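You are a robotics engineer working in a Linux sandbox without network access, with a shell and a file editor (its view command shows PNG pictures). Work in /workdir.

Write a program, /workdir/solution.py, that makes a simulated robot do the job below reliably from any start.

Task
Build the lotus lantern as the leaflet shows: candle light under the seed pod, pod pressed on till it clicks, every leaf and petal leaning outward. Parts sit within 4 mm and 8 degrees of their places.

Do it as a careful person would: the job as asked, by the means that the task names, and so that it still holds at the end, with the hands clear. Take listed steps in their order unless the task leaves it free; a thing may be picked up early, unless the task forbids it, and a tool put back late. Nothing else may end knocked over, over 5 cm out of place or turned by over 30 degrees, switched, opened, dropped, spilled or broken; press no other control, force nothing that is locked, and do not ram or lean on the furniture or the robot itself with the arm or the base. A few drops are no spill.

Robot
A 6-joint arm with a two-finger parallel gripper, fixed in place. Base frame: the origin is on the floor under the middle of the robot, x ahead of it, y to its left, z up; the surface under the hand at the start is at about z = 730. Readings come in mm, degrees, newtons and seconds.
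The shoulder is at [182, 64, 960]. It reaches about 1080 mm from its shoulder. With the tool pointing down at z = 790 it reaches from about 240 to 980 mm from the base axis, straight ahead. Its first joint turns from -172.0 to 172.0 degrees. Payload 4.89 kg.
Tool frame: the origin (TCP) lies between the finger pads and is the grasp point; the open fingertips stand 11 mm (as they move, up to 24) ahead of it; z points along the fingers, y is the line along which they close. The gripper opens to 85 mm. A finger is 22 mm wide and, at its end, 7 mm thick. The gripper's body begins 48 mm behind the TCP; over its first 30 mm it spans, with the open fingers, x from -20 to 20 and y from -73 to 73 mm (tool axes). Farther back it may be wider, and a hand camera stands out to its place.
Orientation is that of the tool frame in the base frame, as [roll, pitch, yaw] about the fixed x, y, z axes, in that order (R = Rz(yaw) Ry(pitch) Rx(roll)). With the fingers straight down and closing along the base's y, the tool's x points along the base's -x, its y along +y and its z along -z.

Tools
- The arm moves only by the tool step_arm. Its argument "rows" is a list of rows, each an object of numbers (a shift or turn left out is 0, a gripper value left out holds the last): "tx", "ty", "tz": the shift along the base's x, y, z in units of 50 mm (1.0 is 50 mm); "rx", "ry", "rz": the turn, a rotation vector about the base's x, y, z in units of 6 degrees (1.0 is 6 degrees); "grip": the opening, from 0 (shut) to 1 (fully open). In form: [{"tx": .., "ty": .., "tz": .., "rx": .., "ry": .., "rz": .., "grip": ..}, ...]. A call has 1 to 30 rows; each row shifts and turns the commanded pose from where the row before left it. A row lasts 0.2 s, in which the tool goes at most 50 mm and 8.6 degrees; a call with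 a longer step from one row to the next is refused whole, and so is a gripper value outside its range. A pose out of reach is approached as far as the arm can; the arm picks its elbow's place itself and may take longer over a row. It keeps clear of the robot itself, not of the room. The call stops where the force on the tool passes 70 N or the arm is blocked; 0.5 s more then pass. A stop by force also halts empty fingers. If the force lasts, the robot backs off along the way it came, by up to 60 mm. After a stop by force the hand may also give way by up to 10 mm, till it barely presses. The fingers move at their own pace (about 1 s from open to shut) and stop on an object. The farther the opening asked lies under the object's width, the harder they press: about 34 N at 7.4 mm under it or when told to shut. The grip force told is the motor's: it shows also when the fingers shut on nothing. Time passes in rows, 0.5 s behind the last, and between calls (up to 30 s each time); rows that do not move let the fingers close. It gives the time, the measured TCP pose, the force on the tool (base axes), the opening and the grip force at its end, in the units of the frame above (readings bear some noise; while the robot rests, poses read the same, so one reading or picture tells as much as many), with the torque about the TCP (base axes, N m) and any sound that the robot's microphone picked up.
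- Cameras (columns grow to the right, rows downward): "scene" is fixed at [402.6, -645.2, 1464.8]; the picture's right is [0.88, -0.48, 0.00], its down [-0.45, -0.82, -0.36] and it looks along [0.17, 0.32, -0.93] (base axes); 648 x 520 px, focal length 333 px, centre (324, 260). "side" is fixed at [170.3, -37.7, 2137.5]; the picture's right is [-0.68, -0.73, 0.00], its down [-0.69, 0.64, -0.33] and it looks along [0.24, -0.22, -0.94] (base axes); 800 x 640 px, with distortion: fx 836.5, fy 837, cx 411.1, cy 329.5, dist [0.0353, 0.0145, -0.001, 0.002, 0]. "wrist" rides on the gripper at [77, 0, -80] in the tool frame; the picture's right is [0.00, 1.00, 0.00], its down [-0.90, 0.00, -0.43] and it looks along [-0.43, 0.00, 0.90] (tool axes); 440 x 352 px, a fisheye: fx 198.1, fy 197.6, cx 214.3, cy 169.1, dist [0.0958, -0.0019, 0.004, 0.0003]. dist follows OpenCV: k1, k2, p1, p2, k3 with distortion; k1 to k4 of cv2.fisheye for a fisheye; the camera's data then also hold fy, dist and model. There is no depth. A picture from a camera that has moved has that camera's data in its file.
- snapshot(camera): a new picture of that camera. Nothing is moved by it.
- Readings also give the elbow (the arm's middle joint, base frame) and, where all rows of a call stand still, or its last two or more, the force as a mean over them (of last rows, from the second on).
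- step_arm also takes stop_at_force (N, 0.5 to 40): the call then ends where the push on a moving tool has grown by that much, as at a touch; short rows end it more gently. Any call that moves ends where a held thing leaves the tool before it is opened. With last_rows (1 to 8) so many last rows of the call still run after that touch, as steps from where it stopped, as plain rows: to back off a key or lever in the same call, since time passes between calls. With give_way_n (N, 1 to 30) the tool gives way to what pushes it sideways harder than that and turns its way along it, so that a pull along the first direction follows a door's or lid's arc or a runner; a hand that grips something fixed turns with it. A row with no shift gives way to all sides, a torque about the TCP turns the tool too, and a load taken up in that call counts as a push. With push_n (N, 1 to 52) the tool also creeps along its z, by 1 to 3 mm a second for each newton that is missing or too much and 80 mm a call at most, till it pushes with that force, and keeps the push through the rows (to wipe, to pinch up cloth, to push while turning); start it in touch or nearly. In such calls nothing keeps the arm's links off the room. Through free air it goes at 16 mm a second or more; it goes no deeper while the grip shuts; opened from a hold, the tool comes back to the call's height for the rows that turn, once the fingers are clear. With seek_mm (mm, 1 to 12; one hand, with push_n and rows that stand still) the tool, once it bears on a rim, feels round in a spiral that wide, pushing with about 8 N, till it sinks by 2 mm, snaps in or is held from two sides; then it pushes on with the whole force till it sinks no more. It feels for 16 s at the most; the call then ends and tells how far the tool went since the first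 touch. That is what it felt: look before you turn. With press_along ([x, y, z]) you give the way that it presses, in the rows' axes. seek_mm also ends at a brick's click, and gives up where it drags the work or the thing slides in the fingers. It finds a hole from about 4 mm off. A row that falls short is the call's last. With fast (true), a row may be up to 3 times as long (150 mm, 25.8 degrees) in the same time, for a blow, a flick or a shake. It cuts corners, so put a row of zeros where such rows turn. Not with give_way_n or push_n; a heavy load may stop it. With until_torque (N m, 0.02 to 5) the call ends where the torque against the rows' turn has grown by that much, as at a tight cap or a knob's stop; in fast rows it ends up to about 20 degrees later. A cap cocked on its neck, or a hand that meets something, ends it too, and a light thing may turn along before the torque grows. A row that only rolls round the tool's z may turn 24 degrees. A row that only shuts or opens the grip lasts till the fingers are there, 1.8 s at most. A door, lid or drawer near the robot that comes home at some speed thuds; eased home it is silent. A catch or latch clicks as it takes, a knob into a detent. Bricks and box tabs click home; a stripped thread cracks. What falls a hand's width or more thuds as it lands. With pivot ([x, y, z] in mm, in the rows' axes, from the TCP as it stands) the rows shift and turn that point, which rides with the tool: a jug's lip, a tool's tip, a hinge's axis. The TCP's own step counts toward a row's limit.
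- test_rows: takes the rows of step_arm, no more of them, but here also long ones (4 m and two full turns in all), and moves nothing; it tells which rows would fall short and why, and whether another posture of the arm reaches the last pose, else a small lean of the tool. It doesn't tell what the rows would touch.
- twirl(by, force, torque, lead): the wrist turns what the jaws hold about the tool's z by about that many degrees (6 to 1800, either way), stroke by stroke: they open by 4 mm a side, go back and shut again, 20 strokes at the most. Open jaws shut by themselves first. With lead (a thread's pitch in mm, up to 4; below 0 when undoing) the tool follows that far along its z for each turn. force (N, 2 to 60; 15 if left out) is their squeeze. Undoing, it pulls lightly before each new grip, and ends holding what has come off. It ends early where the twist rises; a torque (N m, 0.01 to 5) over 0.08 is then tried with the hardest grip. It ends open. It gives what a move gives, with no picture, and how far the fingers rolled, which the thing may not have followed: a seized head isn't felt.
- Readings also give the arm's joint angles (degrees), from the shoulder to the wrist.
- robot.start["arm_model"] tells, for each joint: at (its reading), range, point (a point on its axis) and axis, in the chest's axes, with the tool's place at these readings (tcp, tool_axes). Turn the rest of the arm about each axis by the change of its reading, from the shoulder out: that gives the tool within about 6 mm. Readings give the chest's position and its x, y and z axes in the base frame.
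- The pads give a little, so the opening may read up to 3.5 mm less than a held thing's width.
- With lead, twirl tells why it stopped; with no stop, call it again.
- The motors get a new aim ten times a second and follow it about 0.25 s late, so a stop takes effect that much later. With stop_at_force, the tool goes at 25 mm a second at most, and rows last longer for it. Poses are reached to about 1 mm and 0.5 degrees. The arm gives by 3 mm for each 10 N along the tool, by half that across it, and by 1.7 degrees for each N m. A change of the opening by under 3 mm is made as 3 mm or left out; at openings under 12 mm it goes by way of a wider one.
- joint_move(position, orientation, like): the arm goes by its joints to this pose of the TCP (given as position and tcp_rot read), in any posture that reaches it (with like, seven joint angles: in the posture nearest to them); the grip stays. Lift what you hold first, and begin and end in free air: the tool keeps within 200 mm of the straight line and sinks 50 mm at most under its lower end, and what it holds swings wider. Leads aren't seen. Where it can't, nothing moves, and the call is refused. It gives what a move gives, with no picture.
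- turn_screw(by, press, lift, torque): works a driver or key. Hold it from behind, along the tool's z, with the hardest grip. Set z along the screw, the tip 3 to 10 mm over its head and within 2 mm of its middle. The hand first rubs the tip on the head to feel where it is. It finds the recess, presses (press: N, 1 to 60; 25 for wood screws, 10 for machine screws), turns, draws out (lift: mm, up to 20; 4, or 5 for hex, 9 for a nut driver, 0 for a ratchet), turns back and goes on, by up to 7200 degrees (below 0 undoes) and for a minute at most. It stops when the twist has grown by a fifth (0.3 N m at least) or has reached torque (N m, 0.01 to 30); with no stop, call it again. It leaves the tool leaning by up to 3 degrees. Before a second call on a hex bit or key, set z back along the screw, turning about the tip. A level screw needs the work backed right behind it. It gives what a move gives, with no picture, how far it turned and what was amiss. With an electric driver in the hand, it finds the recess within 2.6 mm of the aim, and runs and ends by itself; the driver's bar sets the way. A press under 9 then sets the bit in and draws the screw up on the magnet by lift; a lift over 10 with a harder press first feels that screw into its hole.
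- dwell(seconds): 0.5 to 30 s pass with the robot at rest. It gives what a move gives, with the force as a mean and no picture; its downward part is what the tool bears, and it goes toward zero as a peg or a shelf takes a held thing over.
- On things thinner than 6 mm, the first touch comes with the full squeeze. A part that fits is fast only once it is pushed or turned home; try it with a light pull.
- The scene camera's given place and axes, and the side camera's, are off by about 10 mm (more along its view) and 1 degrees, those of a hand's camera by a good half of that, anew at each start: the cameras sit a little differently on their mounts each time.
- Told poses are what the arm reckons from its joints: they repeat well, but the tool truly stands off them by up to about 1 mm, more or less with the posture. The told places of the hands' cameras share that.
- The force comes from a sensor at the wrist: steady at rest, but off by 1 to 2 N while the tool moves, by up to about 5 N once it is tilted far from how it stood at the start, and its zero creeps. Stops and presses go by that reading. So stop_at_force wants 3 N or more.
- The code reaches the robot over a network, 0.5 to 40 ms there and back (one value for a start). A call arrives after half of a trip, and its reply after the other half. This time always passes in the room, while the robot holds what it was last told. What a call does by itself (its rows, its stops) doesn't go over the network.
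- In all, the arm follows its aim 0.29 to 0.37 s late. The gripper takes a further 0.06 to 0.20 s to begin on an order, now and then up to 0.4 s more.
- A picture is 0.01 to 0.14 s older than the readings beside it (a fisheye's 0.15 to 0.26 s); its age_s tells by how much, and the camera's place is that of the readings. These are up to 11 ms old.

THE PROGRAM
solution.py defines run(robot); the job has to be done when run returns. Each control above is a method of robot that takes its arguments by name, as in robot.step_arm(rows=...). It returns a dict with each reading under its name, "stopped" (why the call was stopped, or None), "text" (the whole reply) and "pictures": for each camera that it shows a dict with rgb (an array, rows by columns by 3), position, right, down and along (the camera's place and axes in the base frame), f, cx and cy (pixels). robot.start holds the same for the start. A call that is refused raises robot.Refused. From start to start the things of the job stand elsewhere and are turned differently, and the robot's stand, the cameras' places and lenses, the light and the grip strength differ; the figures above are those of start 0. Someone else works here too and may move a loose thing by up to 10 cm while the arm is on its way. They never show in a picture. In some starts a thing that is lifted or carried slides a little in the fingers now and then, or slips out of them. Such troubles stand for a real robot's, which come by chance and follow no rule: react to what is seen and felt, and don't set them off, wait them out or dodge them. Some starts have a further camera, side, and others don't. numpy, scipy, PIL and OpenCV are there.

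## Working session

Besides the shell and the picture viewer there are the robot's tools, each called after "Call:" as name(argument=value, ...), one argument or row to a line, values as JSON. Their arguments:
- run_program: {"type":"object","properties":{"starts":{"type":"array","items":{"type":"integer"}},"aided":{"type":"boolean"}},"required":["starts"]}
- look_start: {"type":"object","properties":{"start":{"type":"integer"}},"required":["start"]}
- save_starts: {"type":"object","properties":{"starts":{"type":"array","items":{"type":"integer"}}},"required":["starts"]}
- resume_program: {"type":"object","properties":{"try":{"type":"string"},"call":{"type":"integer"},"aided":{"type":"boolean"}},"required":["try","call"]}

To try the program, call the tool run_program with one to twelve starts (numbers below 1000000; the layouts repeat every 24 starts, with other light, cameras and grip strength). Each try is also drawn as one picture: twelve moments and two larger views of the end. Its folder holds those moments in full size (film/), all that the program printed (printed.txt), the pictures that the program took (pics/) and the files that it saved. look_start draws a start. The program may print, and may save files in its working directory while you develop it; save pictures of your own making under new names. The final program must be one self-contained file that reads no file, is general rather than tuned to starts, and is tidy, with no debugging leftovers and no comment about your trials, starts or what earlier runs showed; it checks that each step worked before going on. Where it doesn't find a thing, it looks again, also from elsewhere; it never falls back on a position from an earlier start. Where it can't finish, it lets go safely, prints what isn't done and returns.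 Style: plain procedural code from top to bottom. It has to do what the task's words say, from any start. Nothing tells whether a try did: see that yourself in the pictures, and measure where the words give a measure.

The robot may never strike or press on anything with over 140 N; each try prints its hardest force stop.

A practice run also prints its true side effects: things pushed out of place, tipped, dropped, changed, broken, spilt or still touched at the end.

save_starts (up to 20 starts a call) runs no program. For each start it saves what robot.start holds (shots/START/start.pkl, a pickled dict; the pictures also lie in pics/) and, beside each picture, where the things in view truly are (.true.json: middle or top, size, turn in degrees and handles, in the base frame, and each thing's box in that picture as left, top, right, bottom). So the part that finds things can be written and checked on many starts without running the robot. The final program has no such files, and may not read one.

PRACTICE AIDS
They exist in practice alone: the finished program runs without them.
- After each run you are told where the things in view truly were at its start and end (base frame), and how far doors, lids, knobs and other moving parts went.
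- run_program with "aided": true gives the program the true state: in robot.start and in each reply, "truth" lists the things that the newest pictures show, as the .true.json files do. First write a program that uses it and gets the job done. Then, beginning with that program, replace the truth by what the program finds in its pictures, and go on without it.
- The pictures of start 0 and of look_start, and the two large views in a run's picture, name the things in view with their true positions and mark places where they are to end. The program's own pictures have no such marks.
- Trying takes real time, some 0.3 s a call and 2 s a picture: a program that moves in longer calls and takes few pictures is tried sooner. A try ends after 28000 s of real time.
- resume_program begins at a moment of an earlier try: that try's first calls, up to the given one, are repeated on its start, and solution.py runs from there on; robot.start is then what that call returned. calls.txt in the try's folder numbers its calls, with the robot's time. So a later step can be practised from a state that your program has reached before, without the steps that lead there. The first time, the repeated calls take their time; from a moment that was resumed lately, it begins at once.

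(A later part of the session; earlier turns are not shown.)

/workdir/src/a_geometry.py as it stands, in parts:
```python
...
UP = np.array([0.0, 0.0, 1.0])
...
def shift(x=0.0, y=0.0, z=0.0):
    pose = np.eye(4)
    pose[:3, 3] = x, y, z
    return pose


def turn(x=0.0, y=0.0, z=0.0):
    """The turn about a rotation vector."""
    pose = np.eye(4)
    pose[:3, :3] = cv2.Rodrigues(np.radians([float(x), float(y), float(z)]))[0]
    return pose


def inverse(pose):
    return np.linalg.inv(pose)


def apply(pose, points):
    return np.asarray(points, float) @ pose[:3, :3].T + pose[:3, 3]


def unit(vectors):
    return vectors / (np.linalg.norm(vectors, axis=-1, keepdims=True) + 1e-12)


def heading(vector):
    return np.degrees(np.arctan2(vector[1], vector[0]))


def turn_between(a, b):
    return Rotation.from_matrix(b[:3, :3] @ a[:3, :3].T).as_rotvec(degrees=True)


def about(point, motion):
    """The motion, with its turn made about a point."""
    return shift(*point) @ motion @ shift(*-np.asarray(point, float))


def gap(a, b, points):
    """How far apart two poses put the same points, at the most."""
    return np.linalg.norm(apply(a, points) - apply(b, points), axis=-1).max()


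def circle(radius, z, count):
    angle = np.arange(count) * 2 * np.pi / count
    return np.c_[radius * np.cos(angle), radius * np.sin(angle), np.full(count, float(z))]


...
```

```bash
cd /workdir && cat > src/b_arm.py <<'E'


# ---------------------------------------------------------------- arm

AXIS = np.array([60.0, 0.0, 960.0])  # where the axes of the first two joints meet
UPPER_ARM, FOREARM, SIDESTEP, WRIST, HAND = 425.0, 392.2, 134.0, 100.0, 242.0
JOINT_LOW = np.array([-165.0, -60.0, 12.0, -60.0, 20.0, -170.0])
JOINT_HIGH = np.array([165.0, 105.0, 150.0, 195.0, 160.0, 170.0])


def posture(tools):
    """For tool poses: the joint angles, their least room to the limits, and the bends of the arm."""
    along, centre = tools[..., :3, 2], tools[..., :3, 3] - HAND * tools[..., :3, 2] - AXIS
    spread = np.hypot(centre[..., 0], centre[..., 1])
    q1 = np.arctan2(centre[..., 1], centre[..., 0]) - np.arcsin(SIDESTEP / np.maximum(spread, SIDESTEP))
    out = np.stack([np.cos(q1), np.sin(q1), 0 * q1], -1)
    side = np.cross(UP, out)
    link = unit(np.cross(along, side))
    wrist = centre - WRIST * link
    far, high = (wrist * out).sum(-1), wrist[..., 2]
    q3 = np.arccos(np.clip((far ** 2 + high ** 2 - UPPER_ARM ** 2 - FOREARM ** 2) / (2 * UPPER_ARM * FOREARM), -1, 1))
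    q2 = np.arctan2(far, high) - np.arctan2(FOREARM * np.sin(q3), UPPER_ARM + FOREARM * np.cos(q3))
    q4 = q2 + q3 + np.arctan2(link[..., 2], (link * out).sum(-1))
    q5 = np.arccos(np.clip((along * side).sum(-1), -1, 1))
    q6 = np.arctan2((link * tools[..., :3, 1]).sum(-1), -(link * tools[..., :3, 0]).sum(-1))
    angles = np.degrees(np.stack([q1, q2, q3, q4, q5, q6], -1))
    room = np.minimum(np.minimum(angles - JOINT_LOW, JOINT_HIGH - angles).min(-1), (spread - 230) / 5)
    elbow = UPPER_ARM * (out * np.sin(q2)[..., None] + UP * np.cos(q2)[..., None])
    return angles, room, np.stack([elbow, wrist - SIDESTEP * side, wrist, centre], -2) + AXIS


def hand_pose(position, facing, tilt=0.0):
    """Fingers down with the camera toward the heading `facing`; a tilt lifts the camera's side."""
    return shift(*position) @ turn(z=facing) @ turn(y=-tilt) @ turn(x=180)


def take_reading(job, reply):
    tool = shift(*reply["position"])
    tool[:3, :3] = Rotation.from_euler("xyz", reply["tcp_rot"], degrees=True).as_matrix()
    job.update(tool=tool, width=reply["gripper_width"], text=reply["text"],
               force=np.array(reply.get("mean force", reply["contact_force"]), float))


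def send(job, poses, opening=None, rest=0, **options):
    """Moves through the poses, a row each. Tells whether all rows were carried out."""
    poses = list(poses)
    poses += [poses[-1] if poses else job["aim"]] * rest
    for first in range(0, len(poses), 30):
        rows = []
        for pose in poses[first:first + 30]:
            step = np.r_[(pose[:3, 3] - job["aim"][:3, 3]) / 50, turn_between(job["aim"], pose) / 6]
            rows.append(dict(zip(("tx", "ty", "tz", "rx", "ry", "rz"), np.round(step, 6).tolist())))
            job["aim"] = pose
        if opening is not None:
            rows[0]["grip"] = float(np.clip(opening / 85, 0, 1))
        reply = job["robot"].step_arm(rows=rows, **options)
        take_reading(job, reply)
        if reply["stopped"] or gap(job["aim"], job["tool"], circle(50, 0, 3)) > 25:
            job["aim"] = job["tool"]
            return False
    return True


def line(start, goal, step=30.0, swing=7.5):
    """Poses along the straight way to the goal."""
    way, twist = goal[:3, 3] - start[:3, 3], turn_between(start, goal)
    count = int(max(1, np.ceil(np.linalg.norm(way) / step), np.ceil(np.linalg.norm(twist) / swing)))
    return [shift(*way * k / count) @ about(start[:3, 3], turn(*twist * k / count)) @ start
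            for k in range(1, count + 1)]


def sweep(start, goal, step=45.0):
    """Like line, but the hand spins the way round that the wrist's last joint allows."""
    ends = []
    for pose in (start, goal):
        axis = np.cross(-UP, pose[:3, 2])
        lean = unit(axis) * np.degrees(np.arctan2(np.linalg.norm(axis), -pose[2, 2]))
        facing = heading((turn(*-lean) @ pose)[:3, 0])
        angles = posture(pose)[0]
        facing += 360 * np.round((angles[0] + 180 - angles[5] - facing) / 360)
        ends.append(np.r_[pose[:3, 3], lean, facing])
    change = ends[1] - ends[0]
    count = int(max(1, np.ceil(np.linalg.norm(change[:3]) / step), np.ceil(np.linalg.norm(change[3:]) / 8.2)))
    while True:
        poses = [shift(*v[:3]) @ turn(*v[3:6]) @ hand_pose((0, 0, 0), v[6]) for v in np.linspace(*ends, count + 1)]
        if max(np.linalg.norm(turn_between(a, b)) for a, b in zip(poses, poses[1:])) < 8.5:
            return poses[1:]
        count += 1


def move(job, goal, step=30.0, **options):
    return send(job, line(job["aim"], goal, step), **options)


def set_grip(job, opening):
    return send(job, [], opening=opening, rest=1)
E
cat > dev/xcommon.py <<'E'


import os, pickle, time
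LOG=[]; OUT=open('out.txt','w') if 'runs' in os.getcwd() else None
def say(*a): print(*a,file=OUT,flush=True)
def st(job,tag=''):
    r=job['reply']; say(tag,r['time_s'],r['position'],r['tcp_rot'],'err',np.round(job['tool'][:3,3]-job['aim'][:3,3],1),job['force'],r['torque'],r['gripper_width'],r['grip_force'],(r['stopped'] or '')[:60],[l for l in r['text'].split('\n') if 'sound' in l or 'heard' in l or 'click' in l])
_tr=take_reading
def take_reading(job,reply):
    reply.setdefault('text',''); _tr(job,reply); job['reply']={k:v for k,v in reply.items() if k!='pictures'}
def snap(job,tag='',cam='wrist'):
    r=job['robot'].snapshot(camera=cam); r['tag']=tag; r['state']=job['reply']; LOG.append(r)
def go(job,goal,**k): return send(job,sweep(job['aim'],goal),**k)
def rel(job,x=0,y=0,z=0,step=10,**k): return move(job,shift(x,y,z)@job['aim'],step,**k)
E
cat > dev/e4.py <<'E'
PET={'green':(64,65.2,-1.8,56.3,.5),'pink':(39.3,85.5,3.7,54.7,.44),'white':(19.3,76,4.8,41,.44)}
def gp(kind):
    lam,Lc,nn,W,s=PET[kind]; return apply(shift(.5,0,26.5)@turn(y=lam),[nn,0,s*Lc])
def run(robot):
    job={'robot':robot}; take_reading(job,robot.start); job['aim']=job['tool']; n=int(os.getcwd().split('start')[-1])
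    try: exp(job,robot,n)
    finally: pickle.dump(LOG,open('log.pkl','wb'))
def exp(job,robot,n):
    if n in (72,96):
        kind,sock=('pink',[582,-65.2]) if n==72 else ('green',[582,-601.5])
        P=shift(*sock,742)@turn(y=3); q=apply(P,gp(kind)); W=PET[kind][3]
        G=hand_pose(q,180,0)@shift(0,0,-10)
        go(job,shift(z=80)@G,opening=W+12); move(job,G,15,rest=2); st(job,'at'); snap(job,'pre')
        set_grip(job,W-3); st(job,'soft'); set_grip(job,W-6); st(job,'mid'); set_grip(job,0); st(job,'shut'); snap(job,'shut')
        rel(job,z=8,step=4,rest=2); st(job,'lift'); rel(job,z=9,step=4,rest=2); st(job,'lift'); snap(job,'lift')
        for dx,dy in [(0,0),(0,.5),(0,-.5),(0,1),(0,-1),(1,0),(-1,0),(2,0),(-2,0),(0,1.5),(0,-1.5),(3,0),(0,2.2),(0,0)]:
            A=shift(dx,dy,0)@G
            move(job,shift(z=22)@A,10); move(job,shift(z=16)@A,3,rest=2); st(job,f'over {dx} {dy}')
            for z in (13,11.8,10):
                move(job,shift(z=z)@A,1.5,rest=2); st(job,f'   z{z}')
                if job['force'][2]>4.5: break
            move(job,shift(z=17)@A,3,rest=2); snap(job,f'{dx} {dy}')
        move(job,G,2,stop_at_force=5); st(job,'home'); set_grip(job,W+8); rel(job,z=60); snap(job,'left')
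    if n in (120,144):
        for kind,o,yaw,tilt in (('green',[457.83,-734.43,732.19],100.8,43),('pink',[361.74,-78.24,732.5],45,58),('white',[399+50*np.cos(.593),-427+50*np.sin(.593),733],-146,72)):
            P=shift(*o)@turn(z=yaw)@turn(y=tilt); q=apply(P,gp(kind)); W=PET[kind][3]
            lean=0 if n==120 else 25
            G=hand_pose(q,yaw+180,-lean)
            if posture(G)[1]<3: G=G@turn(z=180)
            # finger's lowest corner 1.5 above the table
            d=(q[2]-731.5-11*np.sin(np.radians(lean)))/np.cos(np.radians(lean)); d=min(d,8); G=G@shift(0,0,d-(20.3 if W>50 else 22.8))
            say(kind,q,d,posture(G)[:2])
            go(job,shift(z=90)@G,opening=W+12); move(job,shift(z=20)@G); move(job,G,8,rest=2); st(job,'at'); snap(job,'pre')
            set_grip(job,W-3); st(job,'soft'); set_grip(job,0); st(job,'shut'); snap(job,'shut')
            rel(job,z=20); rel(job,z=90,step=40,rest=2); st(job,'lift'); snap(job,'lift')
            H=inverse(G)@P
            for y2 in (0,90,180,270):
                A=shift(400,-545,730)@turn(z=y2)@inverse(H)
                if posture(A)[1]>10 and posture(A)[2][:,2].min()>830: break
            go(job,shift(z=110)@A); move(job,shift(z=12)@A,rest=3); st(job,'turned'); snap(job,'turned'); f0=job['force'][2]
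            for z in (4,2.5,1,-.5,-2,-3.5,-5):
                move(job,shift(z=z)@A,3,rest=2); st(job,f'  z{z}')
                if z<0: snap(job,f'z{z}')
                if job['force'][2]-f0>9: break
            move(job,shift(z=110)@A); go(job,shift(z=100)@G); move(job,shift(z=6)@G); set_grip(job,W+12); rel(job,z=120,step=40)
    if n==168:
        say(robot.test_rows(rows=[{'tx':4},{'tx':10},{'rz':40}]))
        A=hand_pose([500,-330,950],150); go(job,A,rest=2); st(job,'A'); say(posture(job['tool'])[0],job['reply']['joint angles'])
        for rep in range(2):
            for d in ((5,0,0),(-5,0,0),(0,5,0),(0,0,5),(0,0,5),(0,0,30),(0,0,1.2)):
                move(job,shift(*d)@A); move(job,A,rest=2*rep); st(job,f'from {d}')
        for k in range(8): rel(job,z=-2); st(job,'z')
        for k in range(8): rel(job,y=1.1); st(job,'y')
        for k in range(4): take_reading(job,robot.dwell(seconds=1)); st(job,'dwell')
        for k in range(4): rel(job,z=-4,step=1,stop_at_force=6); st(job,'guard')
        for k in range(4): rel(job,z=-4,step=1,give_way_n=3); st(job,'give')
        say(job['text'])
        go(job,hand_pose([500,-700,950],180)); say(rel(job,y=-200,step=30)); say(job['text']); st(job,'far')
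        take_reading(job,robot.step_arm(rows=[{'ty':.8}]*5)); st(job,'back')
    if n==192:
        go(job,hand_pose([715.4,34.8,880],90),opening=64); move(job,hand_pose([715.4,34.8,786],90),15); set_grip(job,0); st(job,'shut')
        rel(job,z=140,step=40); go(job,hand_pose([629.9,-330,930],120)); move(job,hand_pose([629.9,-330,845],120),20); rel(job,z=-17,step=2); st(job,'down')
        for k in range(12):
            rel(job,z=-1.5,rest=2); st(job,'press')
            if job['force'][2]>34: break
        snap(job,'pressed')
        for k in range(12):
            rel(job,z=2,rest=2); st(job,'pull')
            if job['force'][2]<-3 or job['tool'][2,3]>829: break
        set_grip(job,60); rel(job,z=70,step=30); snap(job,'placed')
    if n==216:
        go(job,hand_pose([474.1,-253.2,850],90),opening=40); move(job,hand_pose([474.1,-253.2,764],90),15); set_grip(job,0); rel(job,z=100,step=40)
        go(job,hand_pose([629.9,-330,860],120)); move(job,hand_pose([629.9,-330,820],120),15); rel(job,z=-20,step=2,stop_at_force=4); st(job,'candle'); set_grip(job,32); rel(job,z=100,step=30)
        go(job,hand_pose([715.4,34.8,900],90),opening=64); move(job,hand_pose([715.4,34.8,796],90),15); set_grip(job,0); st(job,'shut')
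        rel(job,z=140,step=40); go(job,hand_pose([629.9,-330,940],120)); move(job,hand_pose([629.9,-330,855],120),20); rel(job,z=-25,step=2,stop_at_force=5); st(job,'down')
        set_grip(job,56); rel(job,z=40); snap(job,'set'); set_grip(job,0); move(job,hand_pose([629.9,-330,856],120))
        for k in range(16):
            rel(job,z=-1.5,rest=2); st(job,'press')
            if job['force'][2]>36: break
        rel(job,z=50); set_grip(job,56); move(job,hand_pose([629.9,-330,836],120)); set_grip(job,0)
        for k in range(4):
            rel(job,z=1.5,rest=2); st(job,'pull')
            if job['force'][2]<-4: break
        set_grip(job,60); rel(job,z=70,step=30); snap(job,'placed')
E
cat src/a_geometry.py src/b_arm.py dev/xcommon.py dev/e4.py > solution.py && python3 -c "
import solution as s
print(s.posture(s.hand_pose([630.2,-329.9,825.6],119.8)))
print(s.gp('green'),s.gp('pink'),s.gp('white'))"
```

```text
(array([-41.78895945,  34.09094823,  94.44883062, 128.53977885,
        90.        ,  18.41104055]), np.float64(55.55116938377979), array([[ 237.61488181, -158.74445752, 1311.9632807 ],
       [ 466.34345731, -363.17211171, 1067.6       ],
       [ 555.63955774, -263.26111908, 1067.6       ],
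       [ 630.2       , -329.9       , 1067.6       ]]))
[29.01161785  0.         42.40872867] [27.1909972   0.         53.26835946] [16.08264586  0.         56.47423474]
```

Call:
run_program(
  starts=[72,96,120,144,168,192,216],
  aided=true,
)

```text
start 72: the program ran to its end; ended at 114 s after 104 calls; force stops 0; side effects: none; picture: runs/006_start72/film.png
truly, at the start (base frame, mm): green leaf middle [451.0, -695.0, 732.0], turned 101.0 degrees; green leaf middle [612.0, -602.0, 768.0], turned 0.0 degrees; green leaf middle [550.0, -731.0, 732.0], turned 39.0 degrees; green leaf middle [840.0, -604.0, 732.0], turned -144.0 degrees; pink petal middle [693.0, -27.0, 740.0], turned 95.0 degrees; pink petal middle [610.0, -65.0, 787.0], turned 0.0 degrees; pink petal middle [865.0, -38.0, 734.0], turned 64.0 degrees; pink petal middle [401.0, -41.0, 734.0], turned 44.0 degrees; pink petal middle [513.0, -205.0, 734.0], turned -15.0 degrees; pink petal middle [569.0, -173.0, 748.0], turned 112.0 degrees; pink petal middle [682.0, -145.0, 787.0], turned 0.0 degrees; pink petal middle [776.0, -186.0, 739.0], turned -36.0 degrees; white petal middle [762.0, -359.0, 736.0], turned 75.0 degrees; white petal middle [714.0, -690.0, 736.0], turned 18.0 degrees; white petal middle [399.0, -427.0, 736.0], turned -146.0 degrees; white petal middle [458.0, -615.0, 742.0], turned 12.0 degrees
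truly, at the end (base frame, mm): green leaf middle [451.0, -695.0, 732.0], turned 101.0 degrees; green leaf middle [612.0, -602.0, 768.0], turned 0.0 degrees; green leaf middle [550.0, -731.0, 732.0], turned 39.0 degrees; green leaf middle [840.0, -604.0, 732.0], turned -144.0 degrees; pink petal middle [691.0, -25.0, 740.0], turned 94.0 degrees; pink petal middle [630.0, -65.0, 761.0], turned 0.0 degrees; pink petal middle [865.0, -38.0, 734.0], turned 64.0 degrees; pink petal middle [401.0, -41.0, 734.0], turned 44.0 degrees; pink petal middle [513.0, -205.0, 734.0], turned -15.0 degrees; pink petal middle [567.0, -175.0, 746.0], turned 116.0 degrees; pink petal middle [680.0, -144.0, 787.0], turned 0.0 degrees; pink petal middle [775.0, -186.0, 739.0], turned -36.0 degrees; white petal middle [762.0, -359.0, 736.0], turned 75.0 degrees; white petal middle [714.0, -690.0, 736.0], turned 18.0 degrees; white petal middle [399.0, -427.0, 736.0], turned -146.0 degrees; white petal middle [458.0, -615.0, 742.0], turned 12.0 degrees

start 96: the program ran to its end; ended at 132 s after 108 calls; force stops 0; side effects: none; picture: runs/006_start96/film.png
truly, at the start (base frame, mm): green leaf middle [451.0, -695.0, 732.0], turned 101.0 degrees; green leaf middle [612.0, -602.0, 768.0], turned 0.0 degrees; green leaf middle [550.0, -731.0, 732.0], turned 39.0 degrees; green leaf middle [840.0, -604.0, 732.0], turned -144.0 degrees; pink petal middle [693.0, -27.0, 740.0], turned 95.0 degrees; pink petal middle [610.0, -65.0, 787.0], turned 0.0 degrees; pink petal middle [865.0, -38.0, 734.0], turned 64.0 degrees; pink petal middle [401.0, -41.0, 734.0], turned 44.0 degrees; pink petal middle [513.0, -205.0, 734.0], turned -15.0 degrees; pink petal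 middle [569.0, -173.0, 748.0], turned 112.0 degrees; pink petal middle [682.0, -145.0, 787.0], turned 0.0 degrees; pink petal middle [776.0, -186.0, 739.0], turned -36.0 degrees; white petal middle [762.0, -359.0, 736.0], turned 75.0 degrees; white petal middle [714.0, -690.0, 736.0], turned 18.0 degrees; white petal middle [399.0, -427.0, 736.0], turned -146.0 degrees; white petal middle [458.0, -615.0, 742.0], turned 12.0 degrees
truly, at the end (base frame, mm): green leaf middle [451.0, -695.0, 732.0], turned 101.0 degrees; green leaf middle [619.0, -601.0, 758.0], turned -1.0 degrees; green leaf middle [550.0, -731.0, 732.0], turned 39.0 degrees; green leaf middle [840.0, -604.0, 732.0], turned -144.0 degrees; pink petal middle [693.0, -27.0, 740.0], turned 95.0 degrees; pink petal middle [610.0, -65.0, 787.0], turned 0.0 degrees; pink petal middle [865.0, -38.0, 734.0], turned 64.0 degrees; pink petal middle [401.0, -41.0, 734.0], turned 44.0 degrees; pink petal middle [513.0, -205.0, 734.0], turned -15.0 degrees; pink petal middle [569.0, -173.0, 748.0], turned 112.0 degrees; pink petal middle [682.0, -145.0, 787.0], turned 0.0 degrees; pink petal middle [776.0, -186.0, 739.0], turned -36.0 degrees; white petal middle [762.0, -359.0, 736.0], turned 75.0 degrees; white petal middle [714.0, -690.0, 736.0], turned 18.0 degrees; white petal middle [399.0, -427.0, 736.0], turned -146.0 degrees; white petal middle [453.0, -614.0, 742.0], turned 14.0 degrees

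start 120: the program ran to its end; ended at 104 s after 83 calls; force stops 0; side effects: lotus inner rack was pushed out of place; picture: runs/006_start120/film.png
truly, at the start (base frame, mm): green leaf middle [450.0, -695.0, 732.0], turned 101.0 degrees; green leaf middle [612.0, -602.0, 768.0], turned 0.0 degrees; green leaf middle [549.0, -731.0, 732.0], turned 39.0 degrees; green leaf middle [839.0, -605.0, 732.0], turned -144.0 degrees; pink petal middle [693.0, -27.0, 740.0], turned 95.0 degrees; pink petal middle [610.0, -65.0, 787.0], turned 0.0 degrees; pink petal middle [865.0, -38.0, 734.0], turned 64.0 degrees; pink petal middle [401.0, -41.0, 734.0], turned 44.0 degrees; pink petal middle [513.0, -205.0, 734.0], turned -15.0 degrees; pink petal middle [569.0, -173.0, 748.0], turned 112.0 degrees; pink petal middle [682.0, -145.0, 787.0], turned 0.0 degrees; pink petal middle [775.0, -186.0, 739.0], turned -36.0 degrees; white petal middle [762.0, -359.0, 736.0], turned 75.0 degrees; white petal middle [714.0, -690.0, 736.0], turned 18.0 degrees; white petal middle [399.0, -428.0, 736.0], turned -146.0 degrees; white petal middle [457.0, -615.0, 742.0], turned 12.0 degrees
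truly, at the end (base frame, mm): green leaf middle [450.0, -696.0, 732.0], turned 101.0 degrees; green leaf middle [612.0, -602.0, 768.0], turned 0.0 degrees; green leaf middle [549.0, -731.0, 732.0], turned 39.0 degrees; green leaf middle [839.0, -605.0, 732.0], turned -144.0 degrees; pink petal middle [693.0, -27.0, 740.0], turned 95.0 degrees; pink petal middle [610.0, -65.0, 787.0], turned 0.0 degrees; pink petal middle [865.0, -38.0, 734.0], turned 64.0 degrees; pink petal middle [398.0, -39.0, 734.0], turned 45.0 degrees; pink petal middle [513.0, -205.0, 734.0], turned -15.0 degrees; pink petal middle [569.0, -173.0, 748.0], turned 112.0 degrees; pink petal middle [682.0, -145.0, 787.0], turned 0.0 degrees; pink petal middle [775.0, -186.0, 739.0], turned -36.0 degrees; white petal middle [762.0, -359.0, 736.0], turned 75.0 degrees; white petal middle [714.0, -690.0, 736.0], turned 18.0 degrees; white petal middle [400.0, -428.0, 737.0], turned -170.0 degrees; white petal middle [457.0, -615.0, 742.0], turned 12.0 degrees

start 144: the program ran to its end; ended at 116 s after 89 calls; force stops 0; side effects: pressed on yard bench with the arm or base; picture: runs/006_start144/film.png
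truly, at the start (base frame, mm): green leaf middle [451.0, -695.0, 732.0], turned 101.0 degrees; green leaf middle [612.0, -602.0, 768.0], turned 0.0 degrees; green leaf middle [550.0, -731.0, 732.0], turned 39.0 degrees; green leaf middle [840.0, -604.0, 732.0], turned -144.0 degrees; pink petal middle [693.0, -27.0, 740.0], turned 95.0 degrees; pink petal middle [610.0, -65.0, 787.0], turned 0.0 degrees; pink petal middle [865.0, -38.0, 734.0], turned 64.0 degrees; pink petal middle [401.0, -41.0, 734.0], turned 44.0 degrees; pink petal middle [513.0, -205.0, 734.0], turned -15.0 degrees; pink petal middle [569.0, -173.0, 748.0], turned 112.0 degrees; pink petal middle [682.0, -145.0, 787.0], turned 0.0 degrees; pink petal middle [776.0, -186.0, 739.0], turned -36.0 degrees; white petal middle [762.0, -359.0, 736.0], turned 75.0 degrees; white petal middle [714.0, -690.0, 736.0], turned 18.0 degrees; white petal middle [399.0, -427.0, 736.0], turned -146.0 degrees; white petal middle [458.0, -615.0, 742.0], turned 12.0 degrees
truly, at the end (base frame, mm): green leaf middle [450.0, -695.0, 732.0], turned 102.0 degrees; green leaf middle [612.0, -602.0, 768.0], turned 0.0 degrees; green leaf middle [550.0, -731.0, 732.0], turned 39.0 degrees; green leaf middle [840.0, -604.0, 732.0], turned -144.0 degrees; pink petal middle [693.0, -27.0, 740.0], turned 95.0 degrees; pink petal middle [610.0, -65.0, 787.0], turned 0.0 degrees; pink petal middle [865.0, -38.0, 734.0], turned 64.0 degrees; pink petal middle [397.0, -41.0, 734.0], turned 45.0 degrees; pink petal middle [513.0, -205.0, 734.0], turned -15.0 degrees; pink petal middle [569.0, -173.0, 748.0], turned 112.0 degrees; pink petal middle [682.0, -145.0, 787.0], turned 0.0 degrees; pink petal middle [776.0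, -186.0, 739.0], turned -36.0 degrees; white petal middle [762.0, -359.0, 736.0], turned 75.0 degrees; white petal middle [714.0, -690.0, 736.0], turned 18.0 degrees; white petal middle [403.0, -426.0, 737.0], turned -158.0 degrees; white petal middle [458.0, -615.0, 742.0], turned 12.0 degrees

start 168: the program ran to its end; ended at 62 s after 61 calls; force stops 0; side effects: none; picture: runs/006_start168/film.png
truly, at the start (base frame, mm): green leaf middle [451.0, -695.0, 732.0], turned 101.0 degrees; green leaf middle [612.0, -602.0, 768.0], turned 0.0 degrees; green leaf middle [550.0, -731.0, 732.0], turned 39.0 degrees; green leaf middle [840.0, -604.0, 732.0], turned -144.0 degrees; pink petal middle [693.0, -27.0, 740.0], turned 95.0 degrees; pink petal middle [610.0, -65.0, 787.0], turned 0.0 degrees; pink petal middle [865.0, -38.0, 734.0], turned 64.0 degrees; pink petal middle [401.0, -41.0, 734.0], turned 44.0 degrees; pink petal middle [513.0, -205.0, 734.0], turned -15.0 degrees; pink petal middle [569.0, -173.0, 748.0], turned 112.0 degrees; pink petal middle [682.0, -145.0, 787.0], turned 0.0 degrees; pink petal middle [776.0, -186.0, 739.0], turned -36.0 degrees; white petal middle [762.0, -359.0, 736.0], turned 75.0 degrees; white petal middle [714.0, -690.0, 736.0], turned 18.0 degrees; white petal middle [399.0, -427.0, 736.0], turned -146.0 degrees; white petal middle [458.0, -615.0, 742.0], turned 12.0 degrees
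truly, at the end (base frame, mm): green leaf middle [451.0, -695.0, 732.0], turned 101.0 degrees; green leaf middle [612.0, -602.0, 768.0], turned 0.0 degrees; green leaf middle [550.0, -731.0, 732.0], turned 39.0 degrees; green leaf middle [840.0, -604.0, 732.0], turned -144.0 degrees; pink petal middle [693.0, -27.0, 740.0], turned 95.0 degrees; pink petal middle [610.0, -65.0, 787.0], turned 0.0 degrees; pink petal middle [865.0, -38.0, 734.0], turned 64.0 degrees; pink petal middle [401.0, -41.0, 734.0], turned 44.0 degrees; pink petal middle [513.0, -205.0, 734.0], turned -15.0 degrees; pink petal middle [569.0, -173.0, 748.0], turned 112.0 degrees; pink petal middle [682.0, -145.0, 787.0], turned 0.0 degrees; pink petal middle [776.0, -186.0, 739.0], turned -36.0 degrees; white petal middle [762.0, -359.0, 736.0], turned 75.0 degrees; white petal middle [714.0, -690.0, 736.0], turned 18.0 degrees; white petal middle [399.0, -427.0, 736.0], turned -146.0 degrees; white petal middle [458.0, -615.0, 742.0], turned 12.0 degrees

start 192: the program ran to its end; ended at 46 s after 32 calls; force stops 0; side effects: none; picture: runs/006_start192/film.png
truly, at the start (base frame, mm): green leaf middle [451.0, -695.0, 732.0], turned 101.0 degrees; green leaf middle [612.0, -602.0, 768.0], turned 0.0 degrees; green leaf middle [550.0, -731.0, 732.0], turned 39.0 degrees; green leaf middle [840.0, -604.0, 732.0], turned -144.0 degrees; pink petal middle [693.0, -27.0, 740.0], turned 95.0 degrees; pink petal middle [610.0, -65.0, 787.0], turned 0.0 degrees; pink petal middle [865.0, -38.0, 734.0], turned 64.0 degrees; pink petal middle [401.0, -41.0, 734.0], turned 44.0 degrees; pink petal middle [513.0, -205.0, 734.0], turned -15.0 degrees; pink petal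 middle [569.0, -173.0, 748.0], turned 112.0 degrees; pink petal middle [682.0, -145.0, 787.0], turned 0.0 degrees; pink petal middle [776.0, -186.0, 739.0], turned -36.0 degrees; white petal middle [762.0, -359.0, 736.0], turned 75.0 degrees; white petal middle [714.0, -690.0, 736.0], turned 18.0 degrees; white petal middle [399.0, -427.0, 736.0], turned -146.0 degrees; white petal middle [458.0, -615.0, 742.0], turned 12.0 degrees
truly, at the end (base frame, mm): green leaf middle [451.0, -695.0, 732.0], turned 101.0 degrees; green leaf middle [612.0, -602.0, 768.0], turned 0.0 degrees; green leaf middle [550.0, -731.0, 732.0], turned 39.0 degrees; green leaf middle [840.0, -604.0, 732.0], turned -144.0 degrees; pink petal middle [692.0, -23.0, 739.0], turned 85.0 degrees; pink petal middle [610.0, -65.0, 787.0], turned 0.0 degrees; pink petal middle [865.0, -38.0, 734.0], turned 64.0 degrees; pink petal middle [401.0, -41.0, 734.0], turned 44.0 degrees; pink petal middle [513.0, -205.0, 734.0], turned -15.0 degrees; pink petal middle [569.0, -173.0, 748.0], turned 112.0 degrees; pink petal middle [682.0, -145.0, 787.0], turned 0.0 degrees; pink petal middle [776.0, -186.0, 739.0], turned -36.0 degrees; white petal middle [762.0, -359.0, 736.0], turned 75.0 degrees; white petal middle [714.0, -690.0, 736.0], turned 18.0 degrees; white petal middle [399.0, -427.0, 736.0], turned -146.0 degrees; white petal middle [458.0, -615.0, 742.0], turned 12.0 degrees

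start 216: the program ran to its end; ended at 66 s after 46 calls; force stops 0; side effects: none; picture: runs/006_start216/film.png
truly, at the start (base frame, mm): green leaf middle [451.0, -695.0, 732.0], turned 101.0 degrees; green leaf middle [612.0, -602.0, 768.0], turned 0.0 degrees; green leaf middle [550.0, -731.0, 732.0], turned 39.0 degrees; green leaf middle [840.0, -604.0, 732.0], turned -144.0 degrees; pink petal middle [693.0, -27.0, 740.0], turned 95.0 degrees; pink petal middle [610.0, -65.0, 787.0], turned 0.0 degrees; pink petal middle [865.0, -38.0, 734.0], turned 64.0 degrees; pink petal middle [401.0, -41.0, 734.0], turned 44.0 degrees; pink petal middle [513.0, -205.0, 734.0], turned -15.0 degrees; pink petal middle [569.0, -173.0, 748.0], turned 112.0 degrees; pink petal middle [682.0, -145.0, 787.0], turned 0.0 degrees; pink petal middle [776.0, -186.0, 739.0], turned -36.0 degrees; white petal middle [762.0, -359.0, 736.0], turned 75.0 degrees; white petal middle [714.0, -690.0, 736.0], turned 18.0 degrees; white petal middle [399.0, -427.0, 736.0], turned -146.0 degrees; white petal middle [458.0, -615.0, 742.0], turned 12.0 degrees
truly, at the end (base frame, mm): green leaf middle [451.0, -695.0, 732.0], turned 101.0 degrees; green leaf middle [612.0, -602.0, 768.0], turned 0.0 degrees; green leaf middle [550.0, -731.0, 732.0], turned 39.0 degrees; green leaf middle [840.0, -604.0, 732.0], turned -144.0 degrees; pink petal middle [693.0, -23.0, 739.0], turned 78.0 degrees; pink petal middle [610.0, -65.0, 787.0], turned 0.0 degrees; pink petal middle [865.0, -38.0, 734.0], turned 64.0 degrees; pink petal middle [401.0, -41.0, 734.0], turned 44.0 degrees; pink petal middle [513.0, -205.0, 734.0], turned -15.0 degrees; pink petal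 middle [569.0, -173.0, 747.0], turned 112.0 degrees; pink petal middle [682.0, -145.0, 787.0], turned 0.0 degrees; pink petal middle [776.0, -186.0, 739.0], turned -36.0 degrees; white petal middle [762.0, -359.0, 736.0], turned 75.0 degrees; white petal middle [714.0, -690.0, 736.0], turned 18.0 degrees; white petal middle [399.0, -427.0, 736.0], turned -146.0 degrees; white petal middle [458.0, -615.0, 742.0], turned 12.0 degrees
```

```bash
cd /workdir && for s in 72 96; do cut -c1-140 runs/006_start$s/out.txt | sed 's/\[-\?1[78][0-9.]*, [^]]*\] err//' | head -42; echo; done
```

```text
at 3.9 [612.4, -64.8, 804.1]  [0.5 0.4 0.3] [-0.13  0.22  0.37] [-0.06, -0.02, 0.01] 67.3 0.0  []
soft 5.3 [612.4, -64.8, 804.3]  [0.5 0.4 0.5] [-0.32  0.35  0.72] [-0.03, -0.05, -0.01] 54.8 10.7  []
mid 6.9 [612.4, -64.8, 804.4]  [0.5 0.4 0.6] [-0.34  0.33  0.65] [-0.04, -0.06, 0.0] 54.8 24.7  []
shut 8.3 [612.4, -64.8, 804.4]  [0.5 0.4 0.6] [-0.36  0.33  0.61] [-0.04, -0.04, 0.0] 54.4 42.0  []
lift 9.8 [612.3, -64.7, 812.1]  [0.4 0.5 0.3] [ 0.06 -0.13 -0.14] [-0.01, 0.03, -0.01] 54.4 42.6  []
lift 11.3 [612.1, -64.7, 821.0]  [0.2 0.5 0.2] [-0.23  0.06 -0.41] [0.01, 0.01, -0.01] 54.4 41.7  []
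over 0 0 13.6 [612.0, -64.8, 819.9]  [0.1 0.4 0.1] [-0.1   0.06  0.14] [0.0, 0.0, -0.01] 54.4 42.2  []
   z13 15.0 [612.3, -64.9, 817.1]  [0.4 0.3 0.3] [ 0.09 -0.05  0.  ] [0.02, 0.05, 0.01] 54.4 41.8  []
   z11.8 16.2 [612.3, -64.7, 815.9]  [0.4 0.5 0.3] [0.04 0.03 0.23] [0.05, 0.02, 0.01] 54.4 41.5  []
   z10 17.6 [612.3, -64.7, 814.0]  [0.4 0.5 0.2] [ 0.12 -0.03  0.23] [0.0, 0.02, 0.0] 54.4 41.3  []
over 0 0.5 21.5 [612.1, -64.7, 819.6]  [ 0.2  0.  -0.2] [-0.11 -0.05  0.18] [0.02, -0.03, 0.0] 54.4 42.0  []
   z13 22.9 [612.2, -64.8, 816.6]  [ 0.3 -0.1 -0.2] [0.09 0.04 0.29] [-0.05, -0.02, 0.02] 54.4 41.5  []
   z11.8 24.1 [612.4, -64.8, 815.6]  [ 0.5 -0.1  0. ] [0.26 0.11 0.22] [-0.03, 0.06, 0.02] 54.4 41.5  []
   z10 25.5 [612.2, -65.0, 813.9]  [ 0.3 -0.3  0.1] [0.19 0.06 0.33] [0.0, 0.04, 0.0] 54.4 41.9  []
over 0 -0.5 29.3 [612.1, -65.9, 819.7]  [ 0.2 -0.2 -0.1] [0.17 0.16 0.26] [-0.05, 0.03, 0.01] 54.4 41.8  []
   z13 30.7 [612.1, -65.5, 816.8]  [0.2 0.2 0. ] [0.16 1.28 0.99] [0.12, -0.03, -0.06] 54.4 41.9  []
   z11.8 31.9 [612.3, -65.3, 815.9]  [0.4 0.4 0.3] [0.33 0.63 0.47] [0.05, 0.04, -0.04] 54.4 42.0  []
   z10 33.4 [612.2, -65.5, 813.9]  [0.3 0.2 0.1] [0.26 0.08 0.26] [0.01, 0.05, -0.02] 54.4 41.9  []
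over 0 1 37.2 [612.0, -64.1, 819.5]  [ 0.1  0.1 -0.3] [0.13 0.08 0.11] [-0.02, 0.05, 0.01] 54.4 41.7  []
   z13 38.6 [612.2, -64.4, 816.8]  [ 0.3 -0.2  0. ] [ 0.29 -1.18  0.57] [-0.05, 0.02, 0.03] 54.4 42.1  []
   z11.8 39.8 [612.2, -64.6, 815.7]  [ 0.3 -0.4  0.1] [ 0.38 -0.7   0.38] [-0.06, 0.02, 0.01] 54.4 41.4  []
   z10 41.2 [612.2, -64.0, 814.0]  [0.3 0.2 0.2] [ 0.37 -2.06  0.82] [-0.09, 0.07, 0.05] 54.4 42.0  []
over 0 -1 45.1 [611.9, -65.9, 820.0]  [-0.   0.3  0.2] [-0.05 -0.09  0.26] [0.04, -0.02, 0.0] 54.4 41.5  []
   z13 46.5 [612.2, -65.3, 817.8]  [0.3 0.9 1. ] [0.29 2.28 2.6 ] [0.21, 0.08, -0.08] 54.4 42.2  []
   z11.8 47.7 [612.2, -66.1, 815.6]  [0.3 0.1 0. ] [-0.02  2.01  1.16] [0.16, 0.01, -0.07] 54.4 41.8  []
   z10 49.1 [612.3, -65.7, 813.6]  [ 0.4  0.5 -0.2] [0.   0.96 0.44] [0.11, -0.03, -0.04] 54.4 42.1  []
over 1 0 52.9 [613.1, -64.8, 819.6]  [ 0.2  0.4 -0.2] [ 0.17 -0.13  0.31] [0.02, 0.03, 0.0] 54.4 41.8  []
   z13 54.4 [612.9, -64.9, 816.9]  [-0.   0.3  0.1] [-0.84 -1.28  1.29] [-0.06, 0.11, 0.02] 54.4 41.2  []
   z11.8 55.6 [612.9, -65.1, 815.9]  [-0.   0.1  0.3] [-0.67 -0.8   0.64] [0.03, 0.03, 0.02] 54.4 41.8  []
   z10 57.0 [612.5, -65.2, 813.7]  [-0.4  0.  -0.1] [-0.4  -0.31  0.49] [-0.02, 0.05, 0.0] 54.4 41.8  []
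over -1 0 60.8 [611.4, -65.2, 819.9]  [0.5 0.  0.1] [ 0.1  -0.16  0.17] [0.04, 0.07, -0.01] 54.4 41.8  []
   z13 62.2 [611.9, -65.4, 816.4]  [ 1.  -0.2 -0.4] [ 2.03 -0.13  1.12] [0.02, -0.05, 0.02] 54.4 42.3  []
   z11.8 63.4 [611.3, -65.1, 815.4]  [ 0.4  0.1 -0.2] [ 2.33 -0.19  0.53] [0.04, -0.07, 0.01] 54.4 41.4  []
   z10 64.8 [611.6, -65.3, 813.5]  [ 0.7 -0.1 -0.3] [ 0.75 -0.27  0.18] [0.06, 0.04, 0.02] 54.4 41.9  []
over 2 0 68.7 [614.4, -65.2, 820.3]  [0.5 0.  0.5] [0.12 0.25 3.39] [0.03, 0.14, -0.01] 54.4 41.8  []
   z13 70.1 [615.5, -65.4, 819.8]  [ 1.6 -0.2  3. ] [1.45 0.43 7.94] [0.04, 0.14, -0.03] 54.8 41.6  []
over -2 0 73.7 [610.5, -65.3, 819.7]  [ 0.6 -0.1 -0.1] [ 0.14 -0.03  0.13] [0.04, 0.07, 0.01] 54.4 41.8  []
   z13 75.1 [611.1, -65.4, 819.2]  [ 1.2 -0.2  2.4] [1.6  0.55 6.42] [0.08, 0.13, 0.0] 54.8 42.2  []
over 0 1.5 78.8 [611.8, -63.5, 819.6]  [-0.1  0.2 -0.2] [0.2  0.04 0.2 ] [-0.04, 0.05, 0.0] 54.4 41.7  []
   z13 80.2 [612.5, -64.5, 817.6]  [ 0.6 -0.8  0.8] [ 1.05 -1.16  3.06] [-0.05, 0.04, 0.04] 54.4 41.3  []
   z11.8 81.4 [612.5, -64.4, 817.4]  [ 0.6 -0.7  1.8] [ 2.18 -2.07  4.31] [-0.11, 0.02, 0.07] 54.4 42.0  []
   z10 82.8 [612.3, -64.0, 813.5]  [ 0.4 -0.3 -0.3] [ 2.02 -1.74  1.78] [-0.09, -0.09, 0.06] 54.4 41.8  []

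at 5.3 [613.2, -601.0, 793.2]  [0.  0.5 0.4] [ 0.86 -0.26  0.53] [0.02, 0.11, 0.01] 68.4 0.0  []
soft 7.3 [613.3, -601.1, 793.5]  [0.1 0.4 0.7] [ 0.98 -0.27  0.82] [0.02, 0.12, 0.01] 56.4 9.5  []
mid 9.1 [613.3, -601.1, 793.5]  [0.1 0.4 0.7] [ 0.93 -0.11  0.69] [0.03, 0.15, 0.01] 56.4 18.3  []
shut 10.7 [613.3, -601.1, 793.6]  [0.1 0.4 0.8] [ 0.91 -0.04  0.69] [0.01, 0.16, 0.02] 56.4 30.5  []
lift 12.3 [613.3, -601.2, 801.0]  [0.1 0.3 0.2] [ 0.5  -0.31 -0.28] [0.04, 0.06, -0.02] 56.4 30.0  []
lift 14.0 [613.4, -601.0, 810.2]  [0.2 0.5 0.4] [ 0.68 -0.37 -0.14] [0.09, 0.07, -0.01] 56.4 29.7  []
over 0 0 16.4 [613.4, -600.9, 809.3]  [0.2 0.6 0.5] [ 0.56 -0.12  0.57] [0.0, 0.07, 0.01] 56.4 30.7  []
   z13 17.9 [613.4, -601.0, 806.5]  [0.2 0.5 0.7] [ 0.86 -0.3   0.9 ] [0.04, 0.11, 0.01] 56.4 30.6  []
   z11.8 19.3 [613.1, -601.0, 804.9]  [-0.1  0.5  0.3] [ 0.98 -0.38  0.7 ] [0.05, 0.12, 0.01] 56.4 30.4  []
   z10 20.8 [613.4, -601.3, 803.3]  [0.2 0.2 0.5] [ 0.91 -0.41  0.55] [0.08, 0.12, 0.0] 56.4 29.8  []
over 0 0.5 25.0 [613.3, -600.9, 808.9]  [0.1 0.1 0.1] [ 1.   -0.26  0.44] [0.02, 0.16, 0.0] 56.4 30.4  []
   z13 26.5 [613.3, -601.0, 806.1]  [0.1 0.  0.3] [ 0.66 -0.38  0.62] [0.05, 0.07, -0.01] 56.4 29.9  []
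   z11.8 27.8 [613.3, -601.0, 805.1]  [0.1 0.  0.5] [ 0.75 -0.22  0.45] [0.04, 0.08, 0.0] 56.4 30.0  []
   z10 29.3 [613.3, -600.9, 803.0]  [0.1 0.1 0.2] [ 0.96 -0.34  0.42] [0.01, 0.16, 0.01] 56.4 30.6  []
over 0 -0.5 33.5 [613.1, -601.6, 809.4]  [-0.1  0.4  0.6] [ 0.24 -0.62  0.56] [0.12, 0.06, 0.01] 56.4 29.7  []
   z13 35.0 [613.2, -601.3, 806.6]  [0.  0.7 0.8] [ 0.69 -0.03  1.47] [0.16, 0.11, -0.01] 56.4 30.0  []
   z11.8 36.3 [613.3, -601.2, 804.8]  [0.1 0.8 0.2] [ 0.28 -0.08  0.67] [0.07, 0.04, 0.0] 56.4 30.0  []
   z10 37.8 [613.4, -601.2, 803.2]  [0.2 0.8 0.4] [ 0.6  -0.54  0.53] [0.11, 0.1, 0.0] 56.4 30.4  []
over 0 1 42.0 [613.2, -600.1, 809.3]  [0.  0.4 0.5] [ 1.04 -0.41  0.32] [0.09, 0.14, 0.0] 56.4 30.0  []
   z13 43.5 [613.2, -600.3, 806.1]  [0.  0.2 0.3] [ 0.73 -1.12  0.86] [0.05, 0.08, 0.02] 56.4 30.2  []
   z11.8 44.9 [613.2, -600.6, 805.3]  [ 0.  -0.1  0.7] [ 0.64 -1.23  0.59] [0.12, 0.06, 0.01] 56.4 30.2  []
   z10 46.4 [613.2, -600.3, 802.9]  [0.  0.2 0.1] [ 0.77 -0.95  0.66] [0.08, 0.09, 0.0] 56.4 30.4  []
over 0 -1 50.5 [613.4, -601.8, 808.7]  [ 0.2  0.7 -0.1] [ 0.76 -0.61  0.36] [0.07, 0.1, 0.0] 56.4 30.3  []
   z13 52.1 [613.3, -601.2, 806.9]  [0.1 1.3 1.1] [0.8  1.4  2.35] [0.14, 0.16, -0.05] 56.4 30.4  []
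   z11.8 53.4 [613.5, -601.9, 804.5]  [ 0.3  0.6 -0.1] [ 0.9  -0.25  0.69] [0.18, 0.2, -0.01] 56.4 30.0  []
   z10 54.9 [613.3, -602.1, 803.1]  [0.1 0.4 0.3] [ 0.5  -0.31  0.48] [0.07, 0.1, 0.0] 56.4 30.3  []
over 1 0 59.1 [613.9, -600.6, 809.5]  [-0.3  0.9  0.7] [ 0.44 -0.39  0.05] [0.07, 0.05, 0.0] 56.4 30.1  []
   z13 60.6 [614.0, -600.9, 806.7]  [-0.2  0.6  0.9] [-0.22 -1.37  2.19] [0.01, 0.12, 0.05] 56.4 30.4  []
   z11.8 61.9 [613.7, -600.8, 804.6]  [-0.5  0.7 -0. ] [ 0.21 -1.09  0.83] [0.08, 0.05, 0.0] 56.4 30.0  []
   z10 63.5 [613.8, -600.9, 802.8]  [-0.4  0.6 -0. ] [ 0.51 -0.53  0.56] [0.04, 0.13, 0.01] 56.4 30.2  []
over -1 0 67.6 [612.6, -601.2, 808.6]  [ 0.4  0.3 -0.2] [ 0.87 -0.65  0.13] [0.11, 0.1, 0.01] 56.4 29.9  []
   z13 69.2 [613.0, -601.2, 806.1]  [0.8 0.3 0.3] [ 2.67 -0.43  2.3 ] [0.04, 0.1, -0.01] 56.4 30.3  []
   z11.8 70.5 [612.6, -601.1, 804.2]  [ 0.4  0.4 -0.4] [ 1.45 -0.65  0.4 ] [0.06, 0.13, 0.01] 56.4 30.3  []
   z10 72.0 [612.8, -601.2, 803.1]  [0.6 0.3 0.3] [ 0.84 -0.45  0.28] [0.08, 0.13, 0.01] 56.4 30.0  []
over 2 0 76.2 [615.4, -601.2, 809.3]  [0.2 0.3 0.5] [ 0.84 -0.27  1.41] [0.07, 0.19, 0.0] 56.4 30.0  []
   z13 77.7 [616.1, -601.3, 808.7]  [0.9 0.2 2.9] [2.12 0.02 5.06] [0.08, 0.2, -0.03] 56.4 30.0  []
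over -2 0 81.7 [611.7, -600.7, 808.8]  [ 0.5  0.8 -0. ] [ 0.6  -0.38  0.24] [0.07, 0.09, 0.02] 56.4 29.4  []
   z13 83.2 [611.8, -600.9, 808.0]  [0.6 0.6 2.2] [ 1.04 -0.05  3.68] [0.09, 0.2, 0.0] 56.4 30.1  []
   z11.8 84.5 [612.3, -600.9, 807.6]  [1.1 0.6 3. ] [2.96 0.27 5.44] [0.1, 0.19, -0.02] 56.4 30.0  []
over 0 1.5 88.5 [613.1, -599.6, 809.0]  [-0.1  0.4  0.2] [ 0.48 -0.33  0.54] [0.04, 0.05, 0.0] 56.4 30.1  []
   z13 90.0 [613.6, -599.6, 806.6]  [0.4 0.4 0.8] [ 1.76 -0.35  1.61] [0.01, 0.12, 0.01] 56.4 30.0  []
   z11.8 91.3 [613.8, -600.2, 805.8]  [ 0.6 -0.2  1.2] [ 2.25 -0.48  3.49] [-0.02, 0.09, 0.02] 56.4 30.3  []
```

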